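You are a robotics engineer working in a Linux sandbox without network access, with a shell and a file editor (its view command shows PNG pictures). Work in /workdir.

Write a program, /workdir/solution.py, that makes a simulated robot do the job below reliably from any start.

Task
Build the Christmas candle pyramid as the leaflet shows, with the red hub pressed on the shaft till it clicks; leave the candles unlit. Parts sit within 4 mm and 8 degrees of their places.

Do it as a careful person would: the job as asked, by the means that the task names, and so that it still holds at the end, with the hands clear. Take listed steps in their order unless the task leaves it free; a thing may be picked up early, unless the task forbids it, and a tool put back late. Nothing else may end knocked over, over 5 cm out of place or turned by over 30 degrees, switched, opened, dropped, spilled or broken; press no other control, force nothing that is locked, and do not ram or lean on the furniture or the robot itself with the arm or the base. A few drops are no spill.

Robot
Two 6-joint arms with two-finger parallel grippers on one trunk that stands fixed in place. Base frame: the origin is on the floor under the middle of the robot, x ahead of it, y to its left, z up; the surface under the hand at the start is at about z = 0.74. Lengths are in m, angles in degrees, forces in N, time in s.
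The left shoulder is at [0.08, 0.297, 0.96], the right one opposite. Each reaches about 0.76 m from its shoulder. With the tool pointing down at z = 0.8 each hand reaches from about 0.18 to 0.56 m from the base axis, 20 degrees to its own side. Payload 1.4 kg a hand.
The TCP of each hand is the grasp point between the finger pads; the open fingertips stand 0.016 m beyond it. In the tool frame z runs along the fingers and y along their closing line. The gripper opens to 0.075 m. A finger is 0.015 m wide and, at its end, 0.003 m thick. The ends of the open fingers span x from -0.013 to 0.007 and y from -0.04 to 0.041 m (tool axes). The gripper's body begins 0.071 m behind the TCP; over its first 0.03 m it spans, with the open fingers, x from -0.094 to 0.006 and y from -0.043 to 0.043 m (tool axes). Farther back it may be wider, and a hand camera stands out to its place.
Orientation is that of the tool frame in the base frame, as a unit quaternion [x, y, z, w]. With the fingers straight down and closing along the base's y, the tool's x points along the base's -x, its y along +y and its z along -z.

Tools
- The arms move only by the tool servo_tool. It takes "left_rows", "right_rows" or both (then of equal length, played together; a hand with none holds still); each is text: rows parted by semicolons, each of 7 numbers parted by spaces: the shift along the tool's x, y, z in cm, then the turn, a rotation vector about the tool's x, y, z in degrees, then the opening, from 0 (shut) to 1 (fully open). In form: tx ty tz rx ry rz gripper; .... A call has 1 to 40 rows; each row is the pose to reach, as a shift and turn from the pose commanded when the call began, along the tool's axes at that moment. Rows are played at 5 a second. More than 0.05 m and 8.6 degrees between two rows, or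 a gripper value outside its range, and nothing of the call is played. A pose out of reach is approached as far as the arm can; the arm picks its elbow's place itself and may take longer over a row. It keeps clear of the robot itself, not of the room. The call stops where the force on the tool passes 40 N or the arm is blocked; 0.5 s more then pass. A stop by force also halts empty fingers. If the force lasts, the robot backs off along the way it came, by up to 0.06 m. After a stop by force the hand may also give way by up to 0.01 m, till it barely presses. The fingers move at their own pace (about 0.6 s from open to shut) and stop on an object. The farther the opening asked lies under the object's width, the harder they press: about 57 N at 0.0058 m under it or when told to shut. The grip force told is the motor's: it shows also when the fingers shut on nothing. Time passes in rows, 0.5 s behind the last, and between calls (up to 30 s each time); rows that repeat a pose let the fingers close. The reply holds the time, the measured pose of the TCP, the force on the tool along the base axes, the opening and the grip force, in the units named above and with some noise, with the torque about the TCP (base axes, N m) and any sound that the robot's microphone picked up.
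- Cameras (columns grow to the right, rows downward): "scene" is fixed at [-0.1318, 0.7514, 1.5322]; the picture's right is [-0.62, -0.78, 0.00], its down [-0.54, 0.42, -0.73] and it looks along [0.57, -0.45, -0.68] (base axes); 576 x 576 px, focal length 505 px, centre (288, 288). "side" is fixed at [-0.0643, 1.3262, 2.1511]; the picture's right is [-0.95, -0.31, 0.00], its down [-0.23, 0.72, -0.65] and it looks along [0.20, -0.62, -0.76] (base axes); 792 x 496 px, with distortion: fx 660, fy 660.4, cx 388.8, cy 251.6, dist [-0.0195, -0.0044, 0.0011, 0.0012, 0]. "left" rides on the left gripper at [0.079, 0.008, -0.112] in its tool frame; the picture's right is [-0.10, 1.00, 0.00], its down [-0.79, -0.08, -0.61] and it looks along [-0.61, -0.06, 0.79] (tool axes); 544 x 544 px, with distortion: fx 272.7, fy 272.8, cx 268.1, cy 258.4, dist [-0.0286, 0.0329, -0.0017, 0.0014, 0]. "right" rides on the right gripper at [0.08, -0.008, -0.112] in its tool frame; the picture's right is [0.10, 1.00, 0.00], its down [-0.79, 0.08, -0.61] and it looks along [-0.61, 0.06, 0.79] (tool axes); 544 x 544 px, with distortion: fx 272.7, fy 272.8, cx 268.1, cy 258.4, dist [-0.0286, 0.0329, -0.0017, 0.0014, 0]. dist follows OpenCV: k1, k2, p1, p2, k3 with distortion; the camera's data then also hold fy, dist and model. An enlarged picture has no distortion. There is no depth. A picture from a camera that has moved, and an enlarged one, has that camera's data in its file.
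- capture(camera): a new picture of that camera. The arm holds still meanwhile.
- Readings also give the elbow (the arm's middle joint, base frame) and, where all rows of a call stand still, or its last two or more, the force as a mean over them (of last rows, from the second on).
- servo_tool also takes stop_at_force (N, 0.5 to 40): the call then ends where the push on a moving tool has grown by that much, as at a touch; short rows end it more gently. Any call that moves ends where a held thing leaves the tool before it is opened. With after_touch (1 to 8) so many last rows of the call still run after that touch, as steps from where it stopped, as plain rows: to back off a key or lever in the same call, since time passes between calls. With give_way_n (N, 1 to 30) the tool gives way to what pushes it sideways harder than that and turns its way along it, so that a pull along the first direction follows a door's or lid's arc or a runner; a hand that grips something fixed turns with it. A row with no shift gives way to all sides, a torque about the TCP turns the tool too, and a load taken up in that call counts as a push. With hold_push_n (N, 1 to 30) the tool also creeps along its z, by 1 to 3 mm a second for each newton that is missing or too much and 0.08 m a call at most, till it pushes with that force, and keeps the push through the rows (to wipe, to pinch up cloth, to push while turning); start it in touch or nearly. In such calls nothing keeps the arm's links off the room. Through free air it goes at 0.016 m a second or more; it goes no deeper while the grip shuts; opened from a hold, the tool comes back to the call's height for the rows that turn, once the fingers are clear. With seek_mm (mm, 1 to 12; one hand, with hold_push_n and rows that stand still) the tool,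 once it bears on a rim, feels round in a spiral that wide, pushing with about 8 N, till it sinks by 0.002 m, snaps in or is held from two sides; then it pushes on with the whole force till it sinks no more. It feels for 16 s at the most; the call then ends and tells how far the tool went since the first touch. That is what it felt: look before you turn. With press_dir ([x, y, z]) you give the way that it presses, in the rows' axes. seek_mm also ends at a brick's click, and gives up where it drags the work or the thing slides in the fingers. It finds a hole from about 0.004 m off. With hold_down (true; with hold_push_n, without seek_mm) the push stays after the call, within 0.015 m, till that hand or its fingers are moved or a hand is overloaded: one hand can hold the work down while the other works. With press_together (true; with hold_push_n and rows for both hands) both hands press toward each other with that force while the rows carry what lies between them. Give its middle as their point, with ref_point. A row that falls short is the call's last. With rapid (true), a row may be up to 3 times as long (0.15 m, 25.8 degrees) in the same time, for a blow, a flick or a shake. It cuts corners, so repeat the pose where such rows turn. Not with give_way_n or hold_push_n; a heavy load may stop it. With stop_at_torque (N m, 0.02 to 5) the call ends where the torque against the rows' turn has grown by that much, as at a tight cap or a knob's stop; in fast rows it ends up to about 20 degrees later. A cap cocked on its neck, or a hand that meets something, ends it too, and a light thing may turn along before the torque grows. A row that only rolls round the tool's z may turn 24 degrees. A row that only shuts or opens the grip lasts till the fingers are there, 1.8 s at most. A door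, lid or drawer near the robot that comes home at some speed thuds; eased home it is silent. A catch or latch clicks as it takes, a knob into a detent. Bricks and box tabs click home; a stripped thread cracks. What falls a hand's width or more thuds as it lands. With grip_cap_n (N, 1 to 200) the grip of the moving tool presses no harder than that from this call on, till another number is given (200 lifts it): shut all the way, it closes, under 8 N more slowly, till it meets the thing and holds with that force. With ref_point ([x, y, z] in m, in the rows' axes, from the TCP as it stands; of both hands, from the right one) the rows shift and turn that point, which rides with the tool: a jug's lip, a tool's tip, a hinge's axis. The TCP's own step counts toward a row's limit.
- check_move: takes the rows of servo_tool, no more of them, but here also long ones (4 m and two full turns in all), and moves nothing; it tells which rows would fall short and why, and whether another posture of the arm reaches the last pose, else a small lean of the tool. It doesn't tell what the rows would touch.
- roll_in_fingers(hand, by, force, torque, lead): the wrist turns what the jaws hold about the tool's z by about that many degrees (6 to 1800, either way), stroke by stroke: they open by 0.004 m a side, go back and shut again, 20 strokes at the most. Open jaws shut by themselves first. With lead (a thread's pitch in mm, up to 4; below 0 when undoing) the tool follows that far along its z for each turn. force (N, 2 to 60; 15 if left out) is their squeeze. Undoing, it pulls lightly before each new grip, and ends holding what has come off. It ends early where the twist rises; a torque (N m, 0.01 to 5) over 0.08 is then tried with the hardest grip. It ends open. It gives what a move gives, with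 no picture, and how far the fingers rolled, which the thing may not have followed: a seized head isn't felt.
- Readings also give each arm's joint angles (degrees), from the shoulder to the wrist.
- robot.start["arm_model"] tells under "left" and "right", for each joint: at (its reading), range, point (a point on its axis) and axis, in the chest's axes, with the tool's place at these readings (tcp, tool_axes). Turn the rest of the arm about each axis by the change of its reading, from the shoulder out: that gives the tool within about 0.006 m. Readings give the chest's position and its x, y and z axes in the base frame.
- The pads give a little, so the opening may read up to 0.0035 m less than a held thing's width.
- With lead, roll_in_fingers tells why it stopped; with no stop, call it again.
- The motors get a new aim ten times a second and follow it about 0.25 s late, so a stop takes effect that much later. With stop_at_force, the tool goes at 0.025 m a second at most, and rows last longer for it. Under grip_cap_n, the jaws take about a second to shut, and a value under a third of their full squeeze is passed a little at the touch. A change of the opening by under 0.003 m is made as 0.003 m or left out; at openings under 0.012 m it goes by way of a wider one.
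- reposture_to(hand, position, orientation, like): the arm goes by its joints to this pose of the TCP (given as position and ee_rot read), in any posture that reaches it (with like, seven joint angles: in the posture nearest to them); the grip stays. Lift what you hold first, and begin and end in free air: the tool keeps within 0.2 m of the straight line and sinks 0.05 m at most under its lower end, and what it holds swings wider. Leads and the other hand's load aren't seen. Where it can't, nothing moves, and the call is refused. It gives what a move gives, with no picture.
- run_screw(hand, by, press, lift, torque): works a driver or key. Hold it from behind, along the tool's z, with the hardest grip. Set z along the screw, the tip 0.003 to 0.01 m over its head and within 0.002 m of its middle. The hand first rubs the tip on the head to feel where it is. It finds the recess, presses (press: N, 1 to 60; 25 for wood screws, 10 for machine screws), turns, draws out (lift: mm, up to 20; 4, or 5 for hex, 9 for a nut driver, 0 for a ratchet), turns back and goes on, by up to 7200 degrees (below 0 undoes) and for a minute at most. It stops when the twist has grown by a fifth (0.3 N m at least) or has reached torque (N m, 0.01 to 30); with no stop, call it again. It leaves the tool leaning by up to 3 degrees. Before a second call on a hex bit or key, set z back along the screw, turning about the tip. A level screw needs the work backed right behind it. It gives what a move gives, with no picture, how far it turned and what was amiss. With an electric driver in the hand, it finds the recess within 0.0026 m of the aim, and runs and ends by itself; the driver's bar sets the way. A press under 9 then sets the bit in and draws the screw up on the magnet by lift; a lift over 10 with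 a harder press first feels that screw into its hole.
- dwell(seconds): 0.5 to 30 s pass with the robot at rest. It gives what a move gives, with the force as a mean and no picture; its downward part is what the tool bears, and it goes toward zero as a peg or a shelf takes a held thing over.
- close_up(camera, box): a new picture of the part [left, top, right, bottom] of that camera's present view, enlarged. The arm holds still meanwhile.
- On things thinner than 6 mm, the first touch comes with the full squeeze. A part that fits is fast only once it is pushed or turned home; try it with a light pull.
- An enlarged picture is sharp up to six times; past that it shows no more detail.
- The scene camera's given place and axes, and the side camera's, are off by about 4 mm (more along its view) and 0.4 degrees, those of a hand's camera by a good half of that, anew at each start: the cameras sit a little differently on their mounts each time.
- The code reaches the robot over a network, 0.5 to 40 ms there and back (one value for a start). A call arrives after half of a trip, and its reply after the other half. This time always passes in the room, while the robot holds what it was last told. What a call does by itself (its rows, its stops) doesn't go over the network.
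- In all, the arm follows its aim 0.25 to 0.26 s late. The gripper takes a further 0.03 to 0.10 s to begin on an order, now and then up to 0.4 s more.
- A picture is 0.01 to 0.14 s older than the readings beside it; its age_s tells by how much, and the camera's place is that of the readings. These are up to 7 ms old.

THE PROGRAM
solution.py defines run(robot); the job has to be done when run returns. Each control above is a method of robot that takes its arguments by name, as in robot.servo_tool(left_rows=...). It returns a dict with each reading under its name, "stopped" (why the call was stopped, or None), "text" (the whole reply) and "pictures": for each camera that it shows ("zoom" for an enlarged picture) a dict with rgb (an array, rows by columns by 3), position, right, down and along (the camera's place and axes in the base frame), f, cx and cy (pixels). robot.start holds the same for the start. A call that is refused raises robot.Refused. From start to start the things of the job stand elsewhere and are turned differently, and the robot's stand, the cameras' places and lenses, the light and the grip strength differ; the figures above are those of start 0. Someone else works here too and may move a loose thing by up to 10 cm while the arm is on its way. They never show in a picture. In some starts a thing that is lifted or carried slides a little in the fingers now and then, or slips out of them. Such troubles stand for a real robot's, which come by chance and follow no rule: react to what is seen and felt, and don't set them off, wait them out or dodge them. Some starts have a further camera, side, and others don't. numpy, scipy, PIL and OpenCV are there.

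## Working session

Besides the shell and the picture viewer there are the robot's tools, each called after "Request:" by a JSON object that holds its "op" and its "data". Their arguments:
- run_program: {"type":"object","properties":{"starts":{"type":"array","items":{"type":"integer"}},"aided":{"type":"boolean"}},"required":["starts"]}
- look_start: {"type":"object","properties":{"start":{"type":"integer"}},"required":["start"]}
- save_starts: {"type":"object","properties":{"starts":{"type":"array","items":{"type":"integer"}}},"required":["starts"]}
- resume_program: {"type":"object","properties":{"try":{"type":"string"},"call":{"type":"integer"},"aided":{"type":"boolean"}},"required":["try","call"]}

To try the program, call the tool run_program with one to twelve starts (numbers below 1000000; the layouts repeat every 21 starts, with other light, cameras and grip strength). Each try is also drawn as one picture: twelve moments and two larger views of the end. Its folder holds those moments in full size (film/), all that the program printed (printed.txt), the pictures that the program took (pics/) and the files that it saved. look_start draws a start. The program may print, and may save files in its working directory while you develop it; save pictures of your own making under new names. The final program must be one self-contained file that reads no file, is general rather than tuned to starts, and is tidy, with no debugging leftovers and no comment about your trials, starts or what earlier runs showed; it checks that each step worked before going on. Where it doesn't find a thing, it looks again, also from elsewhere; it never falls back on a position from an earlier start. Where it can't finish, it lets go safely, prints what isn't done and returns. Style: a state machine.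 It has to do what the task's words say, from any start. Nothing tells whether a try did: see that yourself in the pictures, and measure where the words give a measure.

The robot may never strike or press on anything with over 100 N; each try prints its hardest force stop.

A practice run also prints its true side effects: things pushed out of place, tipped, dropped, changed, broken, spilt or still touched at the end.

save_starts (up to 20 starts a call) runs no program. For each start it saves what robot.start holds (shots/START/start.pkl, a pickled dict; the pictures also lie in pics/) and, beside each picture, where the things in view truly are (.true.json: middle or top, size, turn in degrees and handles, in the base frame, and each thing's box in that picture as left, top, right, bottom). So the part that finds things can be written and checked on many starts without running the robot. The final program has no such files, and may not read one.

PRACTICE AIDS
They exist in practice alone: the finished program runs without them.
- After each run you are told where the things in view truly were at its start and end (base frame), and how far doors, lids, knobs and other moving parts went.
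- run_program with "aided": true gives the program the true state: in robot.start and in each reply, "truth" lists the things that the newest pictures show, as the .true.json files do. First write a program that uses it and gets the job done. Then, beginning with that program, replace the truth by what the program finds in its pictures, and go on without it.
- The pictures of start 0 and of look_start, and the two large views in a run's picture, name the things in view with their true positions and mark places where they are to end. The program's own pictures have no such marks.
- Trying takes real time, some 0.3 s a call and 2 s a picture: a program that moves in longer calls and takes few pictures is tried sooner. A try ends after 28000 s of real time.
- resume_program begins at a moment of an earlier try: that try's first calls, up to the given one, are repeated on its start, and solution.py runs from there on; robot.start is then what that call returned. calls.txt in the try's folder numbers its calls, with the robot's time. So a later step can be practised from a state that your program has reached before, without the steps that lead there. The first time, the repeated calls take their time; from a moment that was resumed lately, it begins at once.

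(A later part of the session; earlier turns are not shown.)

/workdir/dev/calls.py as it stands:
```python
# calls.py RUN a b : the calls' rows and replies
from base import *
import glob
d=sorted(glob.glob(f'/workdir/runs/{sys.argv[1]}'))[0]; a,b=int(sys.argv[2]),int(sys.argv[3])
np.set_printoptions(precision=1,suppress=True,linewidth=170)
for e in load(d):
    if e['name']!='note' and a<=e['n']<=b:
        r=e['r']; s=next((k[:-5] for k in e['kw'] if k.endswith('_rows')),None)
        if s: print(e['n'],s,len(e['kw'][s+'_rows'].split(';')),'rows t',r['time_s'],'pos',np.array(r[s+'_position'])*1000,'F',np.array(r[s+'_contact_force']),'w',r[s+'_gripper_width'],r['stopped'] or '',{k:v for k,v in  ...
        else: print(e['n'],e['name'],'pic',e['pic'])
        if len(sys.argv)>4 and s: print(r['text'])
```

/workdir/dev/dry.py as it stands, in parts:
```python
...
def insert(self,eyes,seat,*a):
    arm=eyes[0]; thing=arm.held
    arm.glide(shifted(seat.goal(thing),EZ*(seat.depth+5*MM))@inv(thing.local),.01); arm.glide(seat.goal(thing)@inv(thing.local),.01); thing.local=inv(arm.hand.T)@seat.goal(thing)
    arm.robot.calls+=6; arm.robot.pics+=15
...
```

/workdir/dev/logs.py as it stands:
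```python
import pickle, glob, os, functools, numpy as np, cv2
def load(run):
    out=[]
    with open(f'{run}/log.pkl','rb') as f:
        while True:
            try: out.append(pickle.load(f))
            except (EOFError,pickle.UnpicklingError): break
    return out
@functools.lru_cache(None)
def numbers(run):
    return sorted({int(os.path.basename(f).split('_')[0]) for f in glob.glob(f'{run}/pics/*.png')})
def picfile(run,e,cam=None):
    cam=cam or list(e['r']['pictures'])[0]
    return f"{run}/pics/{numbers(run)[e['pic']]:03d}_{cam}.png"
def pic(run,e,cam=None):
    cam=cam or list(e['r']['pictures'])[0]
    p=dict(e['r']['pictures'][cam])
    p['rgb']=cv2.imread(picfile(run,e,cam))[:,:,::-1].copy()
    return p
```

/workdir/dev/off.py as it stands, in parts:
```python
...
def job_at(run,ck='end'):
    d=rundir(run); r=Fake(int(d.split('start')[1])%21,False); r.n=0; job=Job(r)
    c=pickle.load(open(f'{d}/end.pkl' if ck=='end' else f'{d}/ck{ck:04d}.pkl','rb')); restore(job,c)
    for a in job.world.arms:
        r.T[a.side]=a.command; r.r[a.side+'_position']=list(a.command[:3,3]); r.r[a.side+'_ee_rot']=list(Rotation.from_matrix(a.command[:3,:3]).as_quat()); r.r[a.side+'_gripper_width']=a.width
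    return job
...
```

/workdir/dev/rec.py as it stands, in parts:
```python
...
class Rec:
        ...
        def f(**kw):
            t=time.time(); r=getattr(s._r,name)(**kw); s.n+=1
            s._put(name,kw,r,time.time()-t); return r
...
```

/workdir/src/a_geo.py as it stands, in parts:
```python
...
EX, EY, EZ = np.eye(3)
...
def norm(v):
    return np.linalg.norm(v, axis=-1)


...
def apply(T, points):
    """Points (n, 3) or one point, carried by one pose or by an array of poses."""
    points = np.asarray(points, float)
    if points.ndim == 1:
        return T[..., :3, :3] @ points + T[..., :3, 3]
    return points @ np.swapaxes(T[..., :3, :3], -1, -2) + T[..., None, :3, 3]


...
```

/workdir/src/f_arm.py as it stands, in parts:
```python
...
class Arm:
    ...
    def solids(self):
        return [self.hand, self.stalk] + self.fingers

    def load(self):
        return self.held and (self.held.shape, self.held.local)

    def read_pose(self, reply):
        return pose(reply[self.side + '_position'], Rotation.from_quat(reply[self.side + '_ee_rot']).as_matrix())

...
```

```bash
cd /workdir && cat dev/rec.py dev/off.py dev/fake.py dev/dry.py dev/all.sh; cat dev/lifts.py
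```

```text
import pickle as _pk
class Rec:
    """dev: wraps the robot, logs every call"""
    def __init__(s,robot):
        s._r=robot; s.start=robot.start; s.Refused=robot.Refused; s.n=0; s.k=0
        s._f=open('log.pkl','wb'); s._put('start',{},robot.start,0)
    def _put(s,name,kw,r,dt):
        o={k:v for k,v in r.items() if k!='pictures'}
        o['pictures']={c:{k:v for k,v in p.items() if k!='rgb'} for c,p in r['pictures'].items()}
        if r['pictures'] and name!='start': s.k+=1
        _pk.dump(dict(name=name,kw=kw,r=o,pic=s.k,n=s.n,dt=dt),s._f); s._f.flush()
    def note(s,tag,**kw):
        _pk.dump(dict(name='note',tag=tag,kw=kw,n=s.n,pic=s.k),s._f); s._f.flush()
    def __getattr__(s,name):
        def f(**kw):
            t=time.time(); r=getattr(s._r,name)(**kw); s.n+=1
            s._put(name,kw,r,time.time()-t); return r
        return f
# offline harness: restore a checkpoint on a stand-in robot, replay the logged looks
from base import *
import glob,pickle
from fake import Fake
_h=open('/workdir/dev/hook.py').read(); exec(_h[_h.index('_ARM='):_h.index('_choose=')])
def log(*a): print(*a)
import base as _b; _b.log=log
def rundir(run): return sorted(glob.glob(f'/workdir/runs/{run}') or glob.glob(f'/workdir/runs/{run}*'))[0]
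_kinds={}; _prep=Kind.prepare
def _prep2(self,arm):
    if self.name not in _kinds: _prep(self,arm); _kinds[self.name]=self.grasps,self.widths,self.costs
    self.grasps,self.widths,self.costs=_kinds[self.name]
Kind.prepare=_prep2
make_kinds=functools.cache(make_kinds); tray_shape=functools.cache(tray_shape); palm_shape=functools.cache(palm_shape); finger_shape=functools.cache(finger_shape); camera_shape=functools.cache(camera_shape)
def job_at(run,ck='end'):
    d=rundir(run); r=Fake(int(d.split('start')[1])%21,False); r.n=0; job=Job(r)
    c=pickle.load(open(f'{d}/end.pkl' if ck=='end' else f'{d}/ck{ck:04d}.pkl','rb')); restore(job,c)
    for a in job.world.arms:
        r.T[a.side]=a.command; r.r[a.side+'_position']=list(a.command[:3,3]); r.r[a.side+'_ee_rot']=list(Rotation.from_matrix(a.command[:3,:3]).as_quat()); r.r[a.side+'_gripper_width']=a.width
    return job
def set_state(w,st):
    fr=w.parts+[None]*0
    for a,d in zip(w.arms,st['arms']):
        a.hand.local=d['T']; a.camera.local=d['cam']; a.stalk.local=pose(d['cam'][:3,3]); a.width=d['width']; a.gain=d['gain']; a.held=None
        for f,s in zip(a.fingers,(1,-1)): f.local=pose((0,s*a.width/2,0))
    for t,(n,T,p) in zip(w.parts,st['things']):
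        t.known=n!='?'; t.parent=None; t.local=T
    for t,(n,T,p) in zip(w.parts,st['things']):
        if p is not None:
            Frame.attach(t,w.parts[p] if p>=0 else w.arms[p+2].hand)
            if p<0: w.arms[p+2].held=t
def notes(run):
    d=rundir(run); L=load(d); P={}
    for e in L:
        if e['name']!='note' and e['r']['pictures'] and e['name']!='start': P[e['pic']]=e
    return {e['kw']['id']:dict(e['kw'],n=e['n'],get=lambda e=e:[(pic(d,P[k]),s) for k,s in e['kw']['pics']]) for e in L if e['name']=='note' and e['tag']=='fit'}
def views_of(w,n,when='after'):
    set_state(w,n[when]); arm={a.side:a for a in w.arms}
    return [View(p,arm[s].camera,arm[s].gain) for p,s in n['get']()]
def kept(w,N,ids):
    return [v.keep(w.hands()) for i in ids for v in views_of(w,N[i])]
# dev: a kinematic stand-in for the robot, to try the logic offline
import pickle, numpy as np
from scipy.spatial.transform import Rotation as R_
class Fake:
    class Refused(Exception): pass
    def __init__(s,n,truth=True):
        import json
        s.start=pickle.load(open(f'/workdir/shots/{n}/start.pkl','rb')); s.r={k:v for k,v in s.start.items() if k!='pictures'}
        if truth:
            from truths import things
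            s.start['truth']=things(n)
        s.T={h:s._pose(h) for h in('left','right')}; s.T0=dict(s.T); s.held=dict(left=0,right=0); s.rows=0; s.calls=0; s.pics=0
    def _pose(s,h):
        T=np.eye(4); T[:3,3]=s.r[h+'_position']; T[:3,:3]=R_.from_quat(s.r[h+'_ee_rot']).as_matrix(); return T
    def servo_tool(s,**kw):
        s.calls+=1
        for h in('left','right'):
            if h+'_rows' in kw:
                rows=np.array([[float(v) for v in r.split()] for r in kw[h+'_rows'].split(';')]); s.rows+=len(rows)
                assert len(rows)<=40
                S=np.eye(4); S[:3,3]=rows[-1,:3]/100; S[:3,:3]=R_.from_rotvec(np.radians(rows[-1,3:6])).as_matrix(); s.T[h]=s.T[h]@S
                s.r[h+'_position']=list(s.T[h][:3,3]); s.r[h+'_ee_rot']=list(R_.from_matrix(s.T[h][:3,:3]).as_quat()); s.r[h+'_gripper_width']=rows[-1,6]*.075 or s.held[h]
        return dict(s.r,pictures={},stopped=None,text='')
    def dwell(s,**kw): return dict(s.r,pictures={},stopped=None)
    def reposture_to(s,**kw): return dict(s.r,pictures={},stopped=None,time_s=0)
    def _pic(s,camera):
        p=dict(s.start['pictures'][camera]); s.pics+=1
        if camera in s.T:
            M=s.T[camera]@np.linalg.inv(s.T0[camera])
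            p['position']=M[:3,:3]@p['position']+M[:3,3]
            for k in('right','down','along'): p[k]=M[:3,:3]@p[k]
        p['rgb']=np.zeros_like(p['rgb']); return p
    def capture(s,camera): return dict(pictures={camera:s._pic(camera)},stopped=None)
    def close_up(s,camera,box): return dict(pictures={'zoom':s._pic(camera)},stopped=None)
# dry run: the logic on a kinematic stand-in with perfect sight, from the survey checkpoints
from off import *
import off,sys,traceback
def surveyed(k):
    return [os.path.basename(os.path.dirname(p)) for p in sorted(glob.glob(f'/workdir/runs/02[067]_start{k}/ck0043.pkl'))][-1]
OUT=[]
def _log(*a): OUT.append(' '.join(map(str,a)))
import base as _b
_b.log=off.log=_log
class F:
    views=[]
def sight(self,eyes,things,*a,**k):
    eyes[0].robot.pics+=len(eyes)+1
    return F
Hands.sight=sight; Hands.face=lambda *a:None
def study(self,thing):
    if not thing.facing[0]: self.world.go_to_see(thing.middle,.2,-thing.T[:3,0]-.5*EZ); thing.facing[0]=1
Hands.study=study
_press=Hands.press
def press(self,thing,grip): _press(self,thing,grip); grip.arm.clicks+=1
Hands.press=press
Job.survey=lambda self:None
_co=Hands.close_on
def close_on(self,thing,grip):
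    grip.arm.robot.held[grip.arm.side]=grip.width; return _co(self,thing,grip)
Hands.close_on=close_on
def insert(self,eyes,seat,*a):
    arm=eyes[0]; thing=arm.held
    arm.glide(shifted(seat.goal(thing),EZ*(seat.depth+5*MM))@inv(thing.local),.01); arm.glide(seat.goal(thing)@inv(thing.local),.01); thing.local=inv(arm.hand.T)@seat.goal(thing)
    arm.robot.calls+=6; arm.robot.pics+=15
Hands.insert=insert
FRICTION_LAG[:]=0
_way=Space.way
def way(self,a,b,*k):
    t=time.time(); r=_way(self,a,b,*k); t=time.time()-t
    if r is not None:
        q=np.vstack([np.linspace(u,v,25) for u,v in zip([a,*r],r)]); c=self.clearance(q,*k)
        if t>1.5 or len(r)>4 or c.min()<min(c[0],c[-1],.008)-.002: _log('      way %.1fs n=%d min %.1f ends %.1f %.1f'%(t,len(r),c.min()*1e3,c[0]*1e3,c[-1]*1e3))
    else: _log('      no way %.1fs'%t,self.clearance([a,b],*k)*1000)
    return r
Space.way=way
def dry(k,stop=None):
    job=job_at(surveyed(k),43); OUT.clear(); t=time.time(); state=job.choose; n=0
    for a in job.world.arms: a.state[STRAY]=0; a.state[DRIFT]=0
    job.snowman.facing[:]=0; job.hub.local=pose(job.hub.middle*(1,1,0),rz(yaw_of(job.hub.T)))
    try:
        while state and n<400:
            n+=1; OUT.append('== '+state.__name__)
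            state=state()
            if job.step and job.step.name==stop: break
    except Exception as e:
        OUT.append('!! '+repr(e)+' '+' < '.join(f.name for f in traceback.extract_tb(e.__traceback__)[::-1]))
        if not isinstance(e,Blocked): traceback.print_exc()
    c=collections.Counter(OUT); r=job.robot
    open(f'/workdir/tmp/dry{k}.txt','w').write('\n'.join(l for l in OUT if not l.startswith(('==','   grasp','   width','   final','   steered','   push')))+'\n')
    pickle.dump(checkpoint(job),open(f'/workdir/tmp/dry{k}.pkl','wb'))
    print(k,'kit %.0f %.0f'%tuple(inv(job.world.arms[0].stand)[:2,3]*1000),'seated',sum(p.seat is not None for p in job.world.parts),'over',c['== hand_over'],'steer',c['== steer'],'calls',r.calls,'pics',r.pics,'%.0fs'%(time.time()-t),job.step and job.step.name,OUT[-1] if OUT[-1][0]=='!' else '',flush=True)
    return job
def at_end(k):
    job=job_at(surveyed(k),43); restore(job,pickle.load(open(f'/workdir/tmp/dry{k}.pkl','rb')))
    r=job.robot
    for a in job.world.arms:
        r.T[a.side]=a.command; r.r[a.side+'_position']=list(a.command[:3,3]); r.r[a.side+'_ee_rot']=list(Rotation.from_matrix(a.command[:3,:3]).as_quat()); r.r[a.side+'_gripper_width']=a.width; r.held[a.side]=a.width
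    job.step=next((step for step in job.steps if job.free_seats(step)),None)
    return job
def lean_of(G): return np.round(np.arccos(np.clip(-G[...,2,2],-1,1))/DEG)
if __name__=='__main__':
    for k in sys.argv[1:]: dry(int(k))
#!/bin/bash
cd /workdir/dev; export OMP_NUM_THREADS=1 OPENBLAS_NUM_THREADS=1
(python3 dry.py ${A:-0 2 4 6 8 10 12 14 16 18 20} > ../tmp/o1 2>&1 & python3 dry.py ${B:-1 3 5 7 9 11 13 15 17 19} > ../tmp/o2 2>&1; wait); sort -n ../tmp/o1 ../tmp/o2 | cut -c1-190
# lifts.py RUNGLOB : force after each lift
from base import *
import glob,re
np.set_printoptions(precision=1,suppress=True,linewidth=170)
for d in sorted(glob.glob('/workdir/runs/'+sys.argv[1])):
    L={e['n']:e for e in load(d) if e['name']!='note'}; t=open(d+'/dev.txt').read().split('\n== ')
    for i,b in enumerate(t):
        if b.startswith('take'):
            rt=re.findall(r'route (\w+) (\S+) (.*) turn',t[i-1]); w=re.findall(r'width (\S+) (\S+)',b); n0=int(b.split()[2]); n1=int(t[i+1].split()[2])
            if not w or not rt: continue
            c=[L[n] for n in range(n0+1,n1+1) if L[n]['name']=='servo_tool']; e=c[-1]; s=next(k[:-5] for k in e['kw'] if k.endswith('_rows'))
            rows=e['kw'][s+'_rows'].split(';'); want=norm(np.array(rows[-1].split()[:3],float))*10; got=(np.array(e['r'][s+'_position'])-c[-2]['r'][s+'_position'])*1000
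            F=np.array(e['r'][s+'_contact_force']); nxt=' '.join(re.findall(r'!! trouble (.{50})',' '.join(t[i:i+3]))); tr=re.findall(r'tray (\S+)/',b)[-1]
            if rt[-1][0]=='paddle' or norm(F)>8 or want-got[2]>6 or nxt:
                print(d[-7:],n0,rt[-1][0],re.sub(r'array|[()\[\] ]','',rt[-1][2])[:24],'w %.1f/%.1f'%tuple(map(float,w[-1])),'lift %.0f'%want,got,'F',F,tr,nxt[:40])
```

```bash
cd /workdir && cat src/b_shape.py | sed -n 1,213p
```

```text
# ---------------------------------------------------------------------------------------------
# Shapes: edges for matching against pictures, convex cells for hiding and clearance.
# ---------------------------------------------------------------------------------------------

TEAK, PINE, RED, GREEN, WHITE, BLACK, TRAY, HOLE, BRASS, ORANGE = range(10)
CELL_FACES = 14
GOLDEN = 0.6180339887
FAR = 20 * MM
SPOKES = np.array(list(itertools.product((-1, -0.3, 0.3, 1), repeat=3)))


def ring(radius, count, start=0.0, centre=(0, 0)):
    angles = start + np.arange(count) * 2 * math.pi / count
    return np.stack([np.cos(angles), np.sin(angles)], 1) * radius + centre


def rectangle(x0, x1, y0, y1, bevel=0.0):
    if not bevel:
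        return vec((x0, y0), (x1, y0), (x1, y1), (x0, y1))
    return vec((x0 + bevel, y0), (x1 - bevel, y0), (x1, y0 + bevel), (x1, y1 - bevel),
               (x1 - bevel, y1), (x0 + bevel, y1), (x0, y1 - bevel), (x0, y0 + bevel))


def with_z(outline, z):
    return np.column_stack([outline, np.full(len(outline), float(z))])


def midpoints(length, spacing):
    count = max(1, round(length / spacing))
    return (np.arange(count) + 0.5) / count


def thinned(points, grain):
    return points[np.unique(np.round(points / grain) @ (1, 1e4, 1e8), return_index=True)[1]]


class Shape:
    """Built in millimetres, kept in metres."""

    def __init__(self, spacing=1.0, grain=4.0):
        self.spacing, self.grain, self.grid = spacing, grain, None
        self.edges, self.limbs, self.skin, self.spots = [], [], [], []
        self.planes, self.spheres, self.stuffs = [], [], []

    def edge(self, points, tangents, normal_a, normal_b, stuff_a, stuff_b=None):
        """Points where face a, to the tangent's left, meets face b. Without stuff_b: an outline only."""
        columns = [points * MM, tangents, normal_a, normal_b, [stuff_a], [-1 if stuff_b is None else stuff_b]]
        self.edges.append(np.hstack([np.broadcast_to(c, (len(points), np.shape(c)[-1])) for c in columns]))

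    def line(self, start, end, *faces):
        self.edge(start + midpoints(norm(end - start), self.spacing)[:, None] * (end - start),
                  unit(end - start), *faces)

    def patch(self, a, b, c, d):
        """Covers the face between the lines ab and cd with skin points."""
        u, v = (np.linspace(0, 1, 2 + int(max(norm(p), norm(q)) / self.grain * 1.5))
                for p, q in ((b - a, d - c), (c - a, d - b)))
        near, far = a + u[:, None] * (b - a), c + u[:, None] * (d - c)
        self.skin.append((near + v[:, None, None] * (far - near)).reshape(-1, 3) * MM)

    def cell(self, lower, upper, stuff):
        """A convex solid between two outlines that run anticlockwise; returns its faces' normals."""
        points = np.vstack([lower, upper])
        onward = np.roll(lower + upper, -1, 0) - lower - upper
        top = unit(np.cross(onward[0], onward[1]))
        normals = np.vstack([unit(np.cross(onward, upper - lower)), -top, top])
        planes = np.column_stack([normals, (points @ normals.T).max(0) * MM])
        self.planes.append(planes[np.arange(CELL_FACES) % len(planes)])
        centre = (points.min(0) + points.max(0)) / 2
        self.spheres.append(np.append(centre, norm(points - centre).max()) * MM)
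        self.stuffs.append(stuff)
        return normals

    def loft(self, lower, upper, stuff=None, sharp=True, foot=True, lid=True):
        """A convex solid with its edges; one that is not sharp shows only its outline."""
        normals = self.cell(lower, upper, stuff)
        crease = stuff if sharp else None
        count = len(lower)
        for i in range(count):
            j = (i + 1) % count
            self.patch(lower[i], lower[j], upper[i], upper[j])
            if lid:
                self.patch(upper[i], upper[j], upper.mean(0), upper.mean(0))
            if stuff is None:
                continue
            if lid:
                self.line(upper[i], upper[j], normals[-1], normals[i], stuff, crease)
            if foot:
                self.line(lower[i], lower[j], normals[i], normals[-2], stuff, crease)
            self.line(lower[j], upper[j], normals[i], normals[j], stuff, crease)
        return self

    def prism(self, outline, z0, z1, stuff=None, frame=np.eye(4), **style):
        return self.loft(apply(frame, with_z(outline, z0)), apply(frame, with_z(outline, z1)), stuff, **style)

    def box(self, x0, x1, y0, y1, z0, z1, stuff=None, **style):
        return self.prism(rectangle(x0, x1, y0, y1), z0, z1, stuff, **style)

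    def mark(self, outline, z, inside, outside):
        """A hole's rim or an inlay on a face that looks up."""
        points = with_z(outline, z)
        for start, end in zip(points, np.roll(points, -1, 0)):
            self.line(start, end, EZ, EZ, inside, outside)
        return self.spot(points.mean(0), inside)

    def disc(self, centre, radius, z, inside, outside):
        count = max(16, round(2 * math.pi * radius / self.spacing))
        self.edge(with_z(ring(radius, count, 0, centre), z), with_z(ring(1, count, math.pi / 2), 0),
                  EZ, EZ, inside, outside)
        return self.spot(vec(*centre, z), inside) if inside == HOLE else self

    def spot(self, point, stuff):
        """A small patch of colour that tells which way the shape is turned."""
        self.spots.append((point * MM, stuff))
        return self

    def lathe(self, profile, stuff, creases=()):
        """A turned solid about z. The profile holds (radius, z) from the foot up; creases index it."""
        profile = np.array(profile, float)
        profile = np.vstack([(0, profile[0, 1]), profile, (0, profile[-1, 1])])
        steps = np.diff(profile, axis=0)
        normals = unit(np.column_stack([steps[:, 1], -steps[:, 0]]))
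        for k, (start, step, normal) in enumerate(zip(profile, steps, normals)):
            if step[1] > 0:
                along = start + midpoints(norm(step), self.spacing)[:, None] * step
                self.limbs.append(np.column_stack([along * MM, np.tile([*normal, stuff], (len(along), 1))]))
                end = start + step
                self.cell(with_z(ring(start[0], 12), start[1]), with_z(ring(end[0], 12), end[1]), stuff)
            for radius, z in start + np.linspace(0, 1, 1 + int(norm(step) / 4), endpoint=False)[:, None] * step:
                self.skin.append(with_z(ring(radius, 3 + int(radius * 1.5), z), z) * MM)
            bulge = k and steps[k - 1, 0] * step[1] - steps[k - 1, 1] * step[0] > 0
            if bulge or k - 1 in creases:
                count = max(12, round(2 * math.pi * start[0] / self.spacing))
                above, below = (with_z(ring(n[0], count), n[1]) for n in (normal, normals[k - 1]))
                self.edge(with_z(ring(start[0], count), start[1]), with_z(ring(1, count, math.pi / 2), 0),
                          above, below, stuff, stuff if k - 1 in creases else None)
        return self

    def done(self, symmetry=1):
        self.symmetry = symmetry
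        self.edges = np.vstack(self.edges or [np.zeros((0, 14))])
        self.limbs = np.vstack(self.limbs or [np.zeros((0, 5))])
        self.planes, self.spheres = np.array(self.planes), np.array(self.spheres)
        skin = np.vstack(self.skin)
        self.corners = skin[np.unique((skin @ SPOKES.T).argmax(0))]
        self.skin = np.vstack([thinned(skin, self.grain * MM), self.corners])
        self.flat = self.stuffs[0] == PINE and not len(self.limbs)
        self.centre = (self.skin.min(0) + self.skin.max(0)) / 2
        self.radius = norm(self.skin - self.centre).max()
        return self

    def outline(self, eye):
        """What shows from eye: points, tangents, the stuff to the left and right (-1: open), and a lottery."""
        point, tangent, a, b = (self.edges[:, k:k + 3] for k in (0, 3, 6, 9))
        stuff_a, stuff_b = self.edges[:, 12], self.edges[:, 13]
        sight = unit(eye - point)
        face_a, face_b = (a * sight).sum(1), (b * sight).sum(1)
        only_a, only_b = (face_a > 0) & (face_b <= 0), (face_b > 0) & (face_a <= 0)
        both = (face_a > 0) & (face_b > 0) & (stuff_b >= 0)
        keep = np.flatnonzero(only_a | only_b | both)
        flip = only_b[keep] | (both & (face_a < 0.06) & (face_b > face_a))[keep]
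        own = np.where(flip & (stuff_b[keep] >= 0), stuff_b[keep], stuff_a[keep])
        other = np.where((both & (np.minimum(face_a, face_b) > 0.06))[keep], stuff_b[keep], -1)
        found = [(point[keep], tangent[keep] * np.where(flip, -1, 1)[:, None], own, other, keep)]
        radius, z, out, up, stuff = self.limbs.T
        cosine = (out * radius + up * (z - eye[2])) / (out * max(math.hypot(*eye[:2]), 1e-9))
        keep = np.flatnonzero(np.abs(cosine) < 1)
        for side in (1, -1):
            angle = math.atan2(eye[1], eye[0]) + side * np.arccos(cosine[keep])
            way = np.column_stack([np.cos(angle), np.sin(angle)])
            found.append((np.column_stack([way * radius[keep, None], z[keep]]),
                          side * np.column_stack([-way * up[keep, None], out[keep]]),
                          stuff[keep], np.full(len(keep), -1), keep))
        point, tangent, own, other, index = (np.concatenate(column) for column in zip(*found))
        return point, tangent, own.astype(int), other.astype(int), index * GOLDEN % 1

    def hides(self, eye, points, margin):
        """Which points lie behind the solid, grown by margin, as seen from eye."""
        rays = points - eye
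        length = norm(rays)
        rays = rays / length[:, None]
        centres = self.spheres[:, :3] - eye
        along = rays @ centres.T
        reach = self.spheres[:, 3] + max(margin, 0) * 1.7
        i, k = np.nonzero(((centres ** 2).sum(1) - along ** 2 < reach ** 2) & (along - reach < length[:, None]))
        planes = self.planes[k]
        rate = np.einsum('pfd,pd->pf', planes[..., :3], rays[i])
        cross = (planes[..., 3] + margin - planes[..., :3] @ eye) / np.where(np.abs(rate) < 1e-9, 1e-9, rate)
        enter = np.where(rate <= -1e-9, cross, 0).max(1, initial=0)
        leave = np.where(rate > -1e-9, cross, np.inf).min(1, initial=np.inf)
        hidden = np.zeros(len(points), bool)
        hidden[i[(enter < leave) & (enter < length[i] - 4 * max(margin, 0))]] = True
        return hidden

    def distance(self, points):
        """How far points lie outside the solid (below 0: inside), up to FAR, read from a grid."""
        if self.grid is None:
            self.step = max(1.0 * MM, np.prod(np.ptp(self.skin, axis=0) + 2 * FAR) ** (1 / 3) / 100)
            self.corner = np.float32(self.skin.min(0) - FAR - self.step)
            axes = [np.arange(low, high + FAR + 2 * self.step, self.step, dtype=np.float32)
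                    for low, high in zip(self.corner, self.skin.max(0))]
            self.grid = np.full([len(axis) for axis in axes], FAR, np.float32)
            for planes, sphere in zip(np.float32(self.planes), self.spheres):
                window = tuple(slice(*np.searchsorted(axis, (c - sphere[3] - FAR, c + sphere[3] + FAR)))
                               for axis, c in zip(axes, sphere))
                x, y, z = np.ix_(*(axis[part] for axis, part in zip(axes, window)))
                depth = functools.reduce(np.maximum, (a * x + b * y + (c * z - d) for a, b, c, d in planes))
                self.grid[window] = np.minimum(self.grid[window], depth)
            self.grid[[0, -1]] = self.grid[:, [0, -1]] = self.grid[:, :, [0, -1]] = FAR
        index = ((points - self.corner) * np.float32(1 / self.step) + np.float32(0.5)).astype(np.int32)
        return self.grid.take(np.ravel_multi_index(np.moveaxis(index, -1, 0), self.grid.shape, mode='clip'))
```

```bash
cd /workdir && for f in runs/03[1-3]_start*/dev.txt; do awk -v F=$(basename $(dirname $f)) '/^== /{st=$2; call=$4} /^   route/{rt=$2} /^   width/{ if (rt=="paddle" && $3>10.4 && $3<14) {printf "%s %s %s w %.1f exp %.1f\n", F, st, call, $2, $3} }' $f; done | head -60; cat dev/base.py; python3 - <<'P'
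import sys; sys.path.insert(0,'/workdir/dev')
from base import *
L=load('/workdir/runs/033_start7')
for e in L:
    if e['name'] in('capture','close_up'):
        print(e['name'],list(e['r'].keys()), e['r']['text'][:300]); break
P
```

```text
033_start1 take 1101 w 10.3 exp 12.5
033_start1 take 1311 w 9.5 exp 12.5
033_start1 hand_over 1330 w 10.3 exp 12.5
033_start1 hand_over 1347 w 13.5 exp 13.8
033_start1 take 1461 w 9.7 exp 12.5
033_start1 hand_over 1476 w 10.4 exp 12.5
033_start1 hand_over 1495 w 12.9 exp 13.5
033_start1 hand_over 1536 w 10.4 exp 12.5
033_start1 take 1635 w 8.9 exp 12.5
033_start1 hand_over 1660 w 10.8 exp 12.5
033_start1 hand_over 1677 w 10.8 exp 12.5
033_start1 hand_over 1705 w 10.4 exp 12.5
033_start1 hand_over 1725 w 10.6 exp 12.5
033_start1 steer 1741 w 10.1 exp 12.5
033_start10 take 980 w 9.1 exp 12.5
033_start10 hand_over 992 w 10.6 exp 12.5
033_start10 take 1049 w 8.8 exp 12.5
033_start10 steer 1088 w 13.4 exp 13.8
033_start10 hand_over 1147 w 13.4 exp 13.8
033_start10 steer 1198 w 10.1 exp 12.5
033_start10 steer 1217 w 12.5 exp 13.5
033_start10 take 1230 w 13.0 exp 13.5
033_start10 hand_over 1309 w 11.8 exp 12.5
033_start12 take 862 w 9.0 exp 13.5
033_start12 take 909 w 9.1 exp 13.5
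033_start12 take 946 w 10.0 exp 12.5
033_start12 hand_over 958 w 11.0 exp 12.5
033_start12 hand_over 993 w 12.8 exp 13.5
033_start13 take 1325 w 10.2 exp 12.5
033_start13 take 1377 w 13.6 exp 13.8
033_start13 take 1421 w 10.4 exp 12.5
033_start2 take 885 w 10.4 exp 12.5
033_start3 take 1216 w 12.2 exp 13.5
033_start4 take 1339 w 12.4 exp 13.5
033_start5 take 814 w 9.5 exp 12.5
033_start5 take 872 w 9.7 exp 12.5
033_start7 take 1743 w 9.0 exp 13.5
033_start7 take 1901 w 9.0 exp 13.5
033_start9 take 853 w 12.3 exp 13.5
033_start9 take 932 w 10.7 exp 12.5
import sys,os; sys.path.insert(0,'/workdir/dev')
for _f in sorted(os.listdir('/workdir/src')):
    if _f.endswith('.py'): exec(compile(open('/workdir/src/'+_f).read(),_f,'exec'))
from logs import *
np.set_printoptions(precision=2,suppress=True,linewidth=190)
def save(f,im): cv2.imwrite(f,np.ascontiguousarray(im[:,:,::-1]))
def read_pose(r,h): return pose(r[h+'_position'],Rotation.from_quat(r[h+'_ee_rot']).as_matrix())
def overlay(view,frames,solids=None,scale=1,fit=None,size=None):
    if size: scale=size/view.rgb.shape[1]
    im=cv2.resize(view.rgb,None,fx=scale,fy=scale,interpolation=cv2.INTER_CUBIC if scale>=1 else cv2.INTER_AREA)
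    if fit:
        for o,sup in zip(fit.outlines,np.split(getattr(fit,'marks',np.zeros(0)),np.cumsum([len(o) for o in fit.outlines])[:-1])):
            if o.view is view:
                px=view.distorted(view.pixels(o.points())[0])*scale
                for p,s in zip(px,sup): cv2.circle(im,tuple(np.int32((p-.5)*16)),10,(0,255,0) if s>.25 else (255,0,255),-1,cv2.LINE_AA,4)
    elif frames:
        o=Outline(view,frames,solids or frames,spacing=4/scale,most=2000)
        for p in view.distorted(o.pixel)*scale: cv2.circle(im,tuple(np.int32((p-.5)*16)),8,(0,255,255),-1,cv2.LINE_AA,4)
    return im
def grid(ims,cols):
    h=max(i.shape[0] for i in ims); w=max(i.shape[1] for i in ims)
    out=np.zeros((h*((len(ims)+cols-1)//cols),w*cols,3),np.uint8)
    for k,i in enumerate(ims): out[h*(k//cols):h*(k//cols)+i.shape[0],w*(k%cols):w*(k%cols)+i.shape[1]]=i
    return out
capture ['stopped', 'text', 'taken', 'pictures'] taken
```

```bash
cd /workdir && grep -n -E "^==|^!!|route" runs/033_start12/dev.txt | tail -42 | cut -c1-220; python3 dev/calls.py runs/033_start12 993 1020 1 2>&1 | cut -c1-260 | tail -45
```

```text
1078:== plan call 909 cpu 138
1079:   route paddle 5.0 [('left', 33, array([20., -3., 23.]))] turn 0 1.0s
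1080:== take call 909 cpu 139
1092:== plan call 921 cpu 140
1093:   route paddle 10.2 [] turn 0 0.0s
1094:== put call 921 cpu 140
1129:== verify call 946 cpu 142
1130:== choose call 946 cpu 142
1131:== plan call 946 cpu 142
1132:   route paddle 6.5 [('left', 75, array([45., -5., 20.])), ('right', 61, array([ 3., -0., 20.])), ('left', 47, array([37.,  0., 19.]))] turn 0 9.7s
1133:== take call 946 cpu 149
1145:== plan call 958 cpu 150
1146:   route paddle 8.5 [('left', 91, array([46., -4., 18.])), ('right', 44, array([ 4., -1., 21.])), ('left', 15, array([34.,  1., 23.]))] turn 0 5.7s
1147:== hand_over call 958 cpu 154
1160:== plan call 974 cpu 155
1161:   route paddle 10.5 [('right', 44, array([-2., -1., 23.])), ('left', 15, array([36.,  0., 19.]))] turn 0 0.7s
1162:== hand_over call 974 cpu 155
1166:!! trouble NoWay('no free way') 
1167:== recover call 977 cpu 158
1170:== plan call 983 cpu 159
1171:   route paddle 9.3 [('right', 41, array([ 4.,  0., 22.])), ('left', 30, array([36.,  0., 19.]))] turn 0 1.0s
1172:== hand_over call 983 cpu 159
1176:!! trouble NoWay('no free way') 
1177:== recover call 987 cpu 162
1180:== plan call 993 cpu 163
1181:   route paddle 9.2 [('right', 41, array([ 4.,  0., 21.])), ('left', 30, array([36.,  0., 19.]))] turn 0 0.5s
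1182:== hand_over call 993 cpu 164
1195:!! trouble Stopped('the arm has fallen short') 
1196:== recover call 1011 cpu 167
1197:!! trouble Stopped('the arm has fallen short') 
1198:== recover call 1013 cpu 167
1199:!! trouble Stopped('the arm has fallen short') 
1200:== recover call 1015 cpu 167
1201:!! trouble Stopped('the arm has fallen short') 
1202:== recover call 1017 cpu 167
1203:!! trouble Stopped('the arm has fallen short') 
1204:== recover call 1019 cpu 167
1205:!! trouble Stopped('the arm has fallen short') 
1206:== recover call 1021 cpu 167
1207:!! trouble Stopped('the arm has fallen short') 
1208:== recover call 1023 cpu 167
1209:!! trouble Stopped('the arm has fallen short') 
Traceback (most recent call last):
  File "/workdir/dev/calls.py", line 4, in <module>
    d=sorted(glob.glob(f'/workdir/runs/{sys.argv[1]}'))[0]; a,b=int(sys.argv[2]),int(sys.argv[3])
      ~~~~~~~~~~~~~~~~~~~~~~~~~~~~~~~~~~~~~~~~~~~~~~~~~^^^
IndexError: list index out of range
```

```bash
cd /workdir && sed -n 1160,1196p runs/033_start12/dev.txt | cut -c1-200; python3 dev/calls.py 033_start12 1005 1016 1 2>&1 | cut -c1-420 | tail -30
```

```text
== plan call 974 cpu 155
   route paddle 10.5 [('right', 44, array([-2., -1., 23.])), ('left', 15, array([36.,  0., 19.]))] turn 0 0.7s
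== hand_over call 974 cpu 155
     look 240 tray 0.81/516 | r  -1.6   1.6  -0.0   0.1  -0.2   0.0 m12
       paddle    0.74/258  -0.0  -0.9   0.2   2.3  -0.7   2.1 | sd   0.9   0.5   1.9   0.8   1.0   0.8
   twin [4.68 3.59]
!! trouble NoWay('no free way') 
== recover call 977 cpu 158
     look 241 tray 0.79/875 | r  -0.1   0.1  -0.3  -0.0  -0.1  -0.0 m1 | l   0.6   0.8   0.7   0.0  -0.0   0.1 m2
   regain 0.94 [ 1.17 -2.    5.11 -3.64  1.57 -6.94]
== plan call 983 cpu 159
   route paddle 9.3 [('right', 41, array([ 4.,  0., 22.])), ('left', 30, array([36.,  0., 19.]))] turn 0 1.0s
== hand_over call 983 cpu 159
     look 242 tray 0.79/529 | r   0.4  -0.4  -0.0  -0.0  -0.1  -0.2 m4
       paddle    0.92/253  -0.2  -0.3   0.5   0.3  -0.2   0.5 | sd   0.6   0.3   1.1   0.5   0.6   0.5
   twin [5.94 5.19]
!! trouble NoWay('no free way') 
== recover call 987 cpu 162
     look 243 tray 0.80/888 | r   0.1  -0.2  -0.2  -0.0  -0.0  -0.1 m1 | l   1.0   1.0   1.1   0.0  -0.1   0.2 m4
   regain 0.94 [-0.58  0.44  0.58  0.17  0.22  0.61]
== plan call 993 cpu 163
   route paddle 9.2 [('right', 41, array([ 4.,  0., 21.])), ('left', 30, array([36.,  0., 19.]))] turn 0 0.5s
== hand_over call 993 cpu 164
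     look 244 tray 0.82/516 | r  -0.5  -0.2  -0.1  -0.0  -0.0  -0.0 m2
       paddle    0.94/253  -0.4  -0.3   1.1   0.2  -0.1   0.4 | sd   0.6   0.3   1.2   0.5   0.7   0.5
   twin [6.04 4.86]
     look 245 tray 0.72/438 | l   0.3  -1.8   2.3  -0.1  -0.3  -0.1 m10
       paddle    0.95/191  -0.1   0.1   0.2  -0.2   0.0   0.2 | sd   0.5   0.5   1.0   0.5   0.5   0.4
     look 246 tray 0.64/324 | l   0.3  -0.7  -0.3   0.1   0.3   0.0 m8
       paddle    0.80/184  -0.3   0.1   0.4   0.0   0.1   0.1 | sd   0.4   0.5   0.9   0.4   0.4   0.3
   grasp miss [ 2.46  0.35 -0.73] [ 1.33 -7.81 -1.6 ]
     look 247 tray 0.67/319 | l   0.9   0.2   0.0   0.2  -0.0  -0.0 m5
       paddle    0.82/183  -0.2   0.0   0.4   0.1   0.1   0.0 | sd   0.4   0.4   0.9   0.4   0.4   0.3
   grasp miss [ 1.22 -0.46  0.09] [ 1.74 -7.12 -1.5 ]
   width 12.8 13.464750568396887
!! trouble Stopped('the arm has fallen short') 
== recover call 1011 cpu 167
right_joint angles: [39.2, 34.3, 0.0, 67.2, 69.2, 108.9, 38.6]
right_elbow: [0.191, -0.193, 1.1781]
right hand out of reach, approached as far as the arm can: row 1 (row 1: the arm would meet the other arm; short by 0.006 m and 0.0 degrees)
right joints allow a turn about the tool's z of: [80.0, 0.0]
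chest position: [0.0002, 0.0, 0.9601]
chest axes: [[1.0, 0.0, 0.0], [0.0, 1.0, 0.0], [0.0, 0.0, 1.0]]
1014 dwell pic 619
1015 right 6 rows t 1064.8 pos [407.3 -52.3 945.5] F [ 1.2  0.1 -1.8] w 0.0199  
time_s: 1064.8
left_position: [0.3997, -0.0659, 0.8902]
left_ee_rot: [0.86, 0.181, 0.461, -0.124]
left_contact_force: [-0.3, 3.0, 0.7]
left_wrist_torque: [-0.01, 0.04, -0.01]
left_gripper_width: 0.0116
left_grip_force: 55.0
left_joint angles: [66.2, 58.6, 0.0, 63.7, 62.5, 146.9, -87.5]
left_elbow: [0.1589, 0.076, 1.0978]
right_position: [0.4073, -0.0523, 0.9455]
right_ee_rot: [0.008, 0.983, -0.077, 0.165]
right_contact_force: [1.2, 0.1, -1.8]
right_wrist_torque: [0.05, 0.01, 0.03]
right_gripper_width: 0.0199
right_grip_force: 0.0
right_joint angles: [39.2, 34.3, 0.0, 67.1, 69.2, 108.9, 38.6]
right_elbow: [0.191, -0.193, 1.1781]
right hand out of reach, approached as far as the arm can: row 1 (row 1: the arm would meet the other arm; short by 0.006 m and 0.0 degrees)
right joints allow a turn about the tool's z of: [80.0, 0.0]
chest position: [0.0002, 0.0, 0.9601]
chest axes: [[1.0, 0.0, 0.0], [0.0, 1.0, 0.0], [0.0, 0.0, 1.0]]
1016 dwell pic 619
```

```bash
cd /workdir/dev && export OMP_NUM_THREADS=1 OPENBLAS_NUM_THREADS=1 && cat > gapsr.py <<'P'
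# reading-space gaps between the hands in the logged calls
from off import *
from scipy.spatial import cKDTree
job=job_at('033_start7','end'); A,B=job.world.arms
def pts(arm,r):
    T=read_pose(r,arm.side); w=r[arm.side+'_gripper_width']
    places=[np.zeros(3),arm.stalk.local[:3,3],EY*w/2,-EY*w/2]
    P=[f.shape.skin+p for f,p in zip(arm.solids(),places)]; F=np.vstack(P[2:])
    return dict(palm=apply(T,P[0]),cam=apply(T,P[1]),root=apply(T,F[F[:,2]<-.03]),tip=apply(T,F[F[:,2]>=-.03]))
for d in sorted(glob.glob('/workdir/runs/'+sys.argv[1])):
    rows=[]
    for e in load(d):
        if e['name']=='servo_tool':
            r=e['r']
            if norm(np.array(r['left_position'])-r['right_position'])<.2:
                a,b=pts(A,r),pts(B,r); g={}
                for ka in a:
                    t=cKDTree(a[ka])
                    for kb in b:
                        k='-'.join(sorted((ka,kb))); g[k]=min(g.get(k,9),t.query(b[kb][::2])[0].min())
                rows.append((e['n'],'other arm' in r['text'],g))
    grp=[]
    for n,ref,g in rows:
        if grp and n-grp[-1][-1][0]<6 and ref==grp[-1][-1][1]: grp[-1].append((n,ref,g))
        else: grp.append([(n,ref,g)])
    for G in grp:
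        m={k:min(g[k] for _,_,g in G) for k in G[0][2]}
        if G[0][1] or min(v for k,v in m.items() if k!='tip-tip')<.016: print(d[-7:],G[0][0],'REFUSED' if G[0][1] else '       ',' '.join('%s %.0f'%(k,v*1000) for k,v in sorted(m.items(),key=lambda x:x[1]) if v<.03))
    print(d[-7:],len(grp),'meetings',flush=True)
P
timeout 550 python3 gapsr.py '033_start*'
```

```text
_start0 3 meetings
_start1 1024         palm-tip 14 palm-root 22 root-tip 26
_start1 1665         tip-tip 9 cam-cam 11
_start1 1872         tip-tip 3 root-tip 16 palm-tip 17 root-root 20 palm-root 22 palm-palm 28
_start1 45 meetings
start10 100         root-tip 1 palm-tip 1 palm-root 18 root-root 22
start10 1167         root-tip 8 palm-tip 11 root-root 29 palm-root 30
start10 1332         tip-tip 1 root-tip 10 cam-palm 19 root-root 26 cam-root 28
start10 25 meetings
start12 962         tip-tip 3 root-tip 12 root-root 14 palm-root 15 palm-palm 19
start12 1011 REFUSED cam-root 16 cam-palm 17
start12 24 meetings
start13 25 meetings
start19 9 meetings
_start2 16 meetings
_start3 346         root-tip 8 palm-tip 9 tip-tip 27 palm-root 29
_start3 28 meetings
_start4 114         root-tip 1 palm-tip 1 root-root 22 palm-root 23
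_start4 20 meetings
_start5 98         root-tip 1 palm-tip 1 palm-root 4 root-root 19
_start5 373         palm-palm 11 palm-root 13 palm-tip 22 root-root 22 root-tip 28
_start5 751         palm-tip 9 palm-root 17 root-tip 20
_start5 791         palm-tip 15 root-tip 24
_start5 17 meetings
_start7 1006         palm-tip 15 root-tip 25 palm-root 28
_start7 1091         palm-tip 15 root-tip 24 palm-root 28
_start7 1184         palm-tip 14 root-tip 23 palm-root 28
_start7 1525 REFUSED palm-root 29
_start7 1760         palm-tip 15 root-tip 26
_start7 29 meetings
_start9 106         root-tip 13 palm-tip 15
_start9 16 meetings
```

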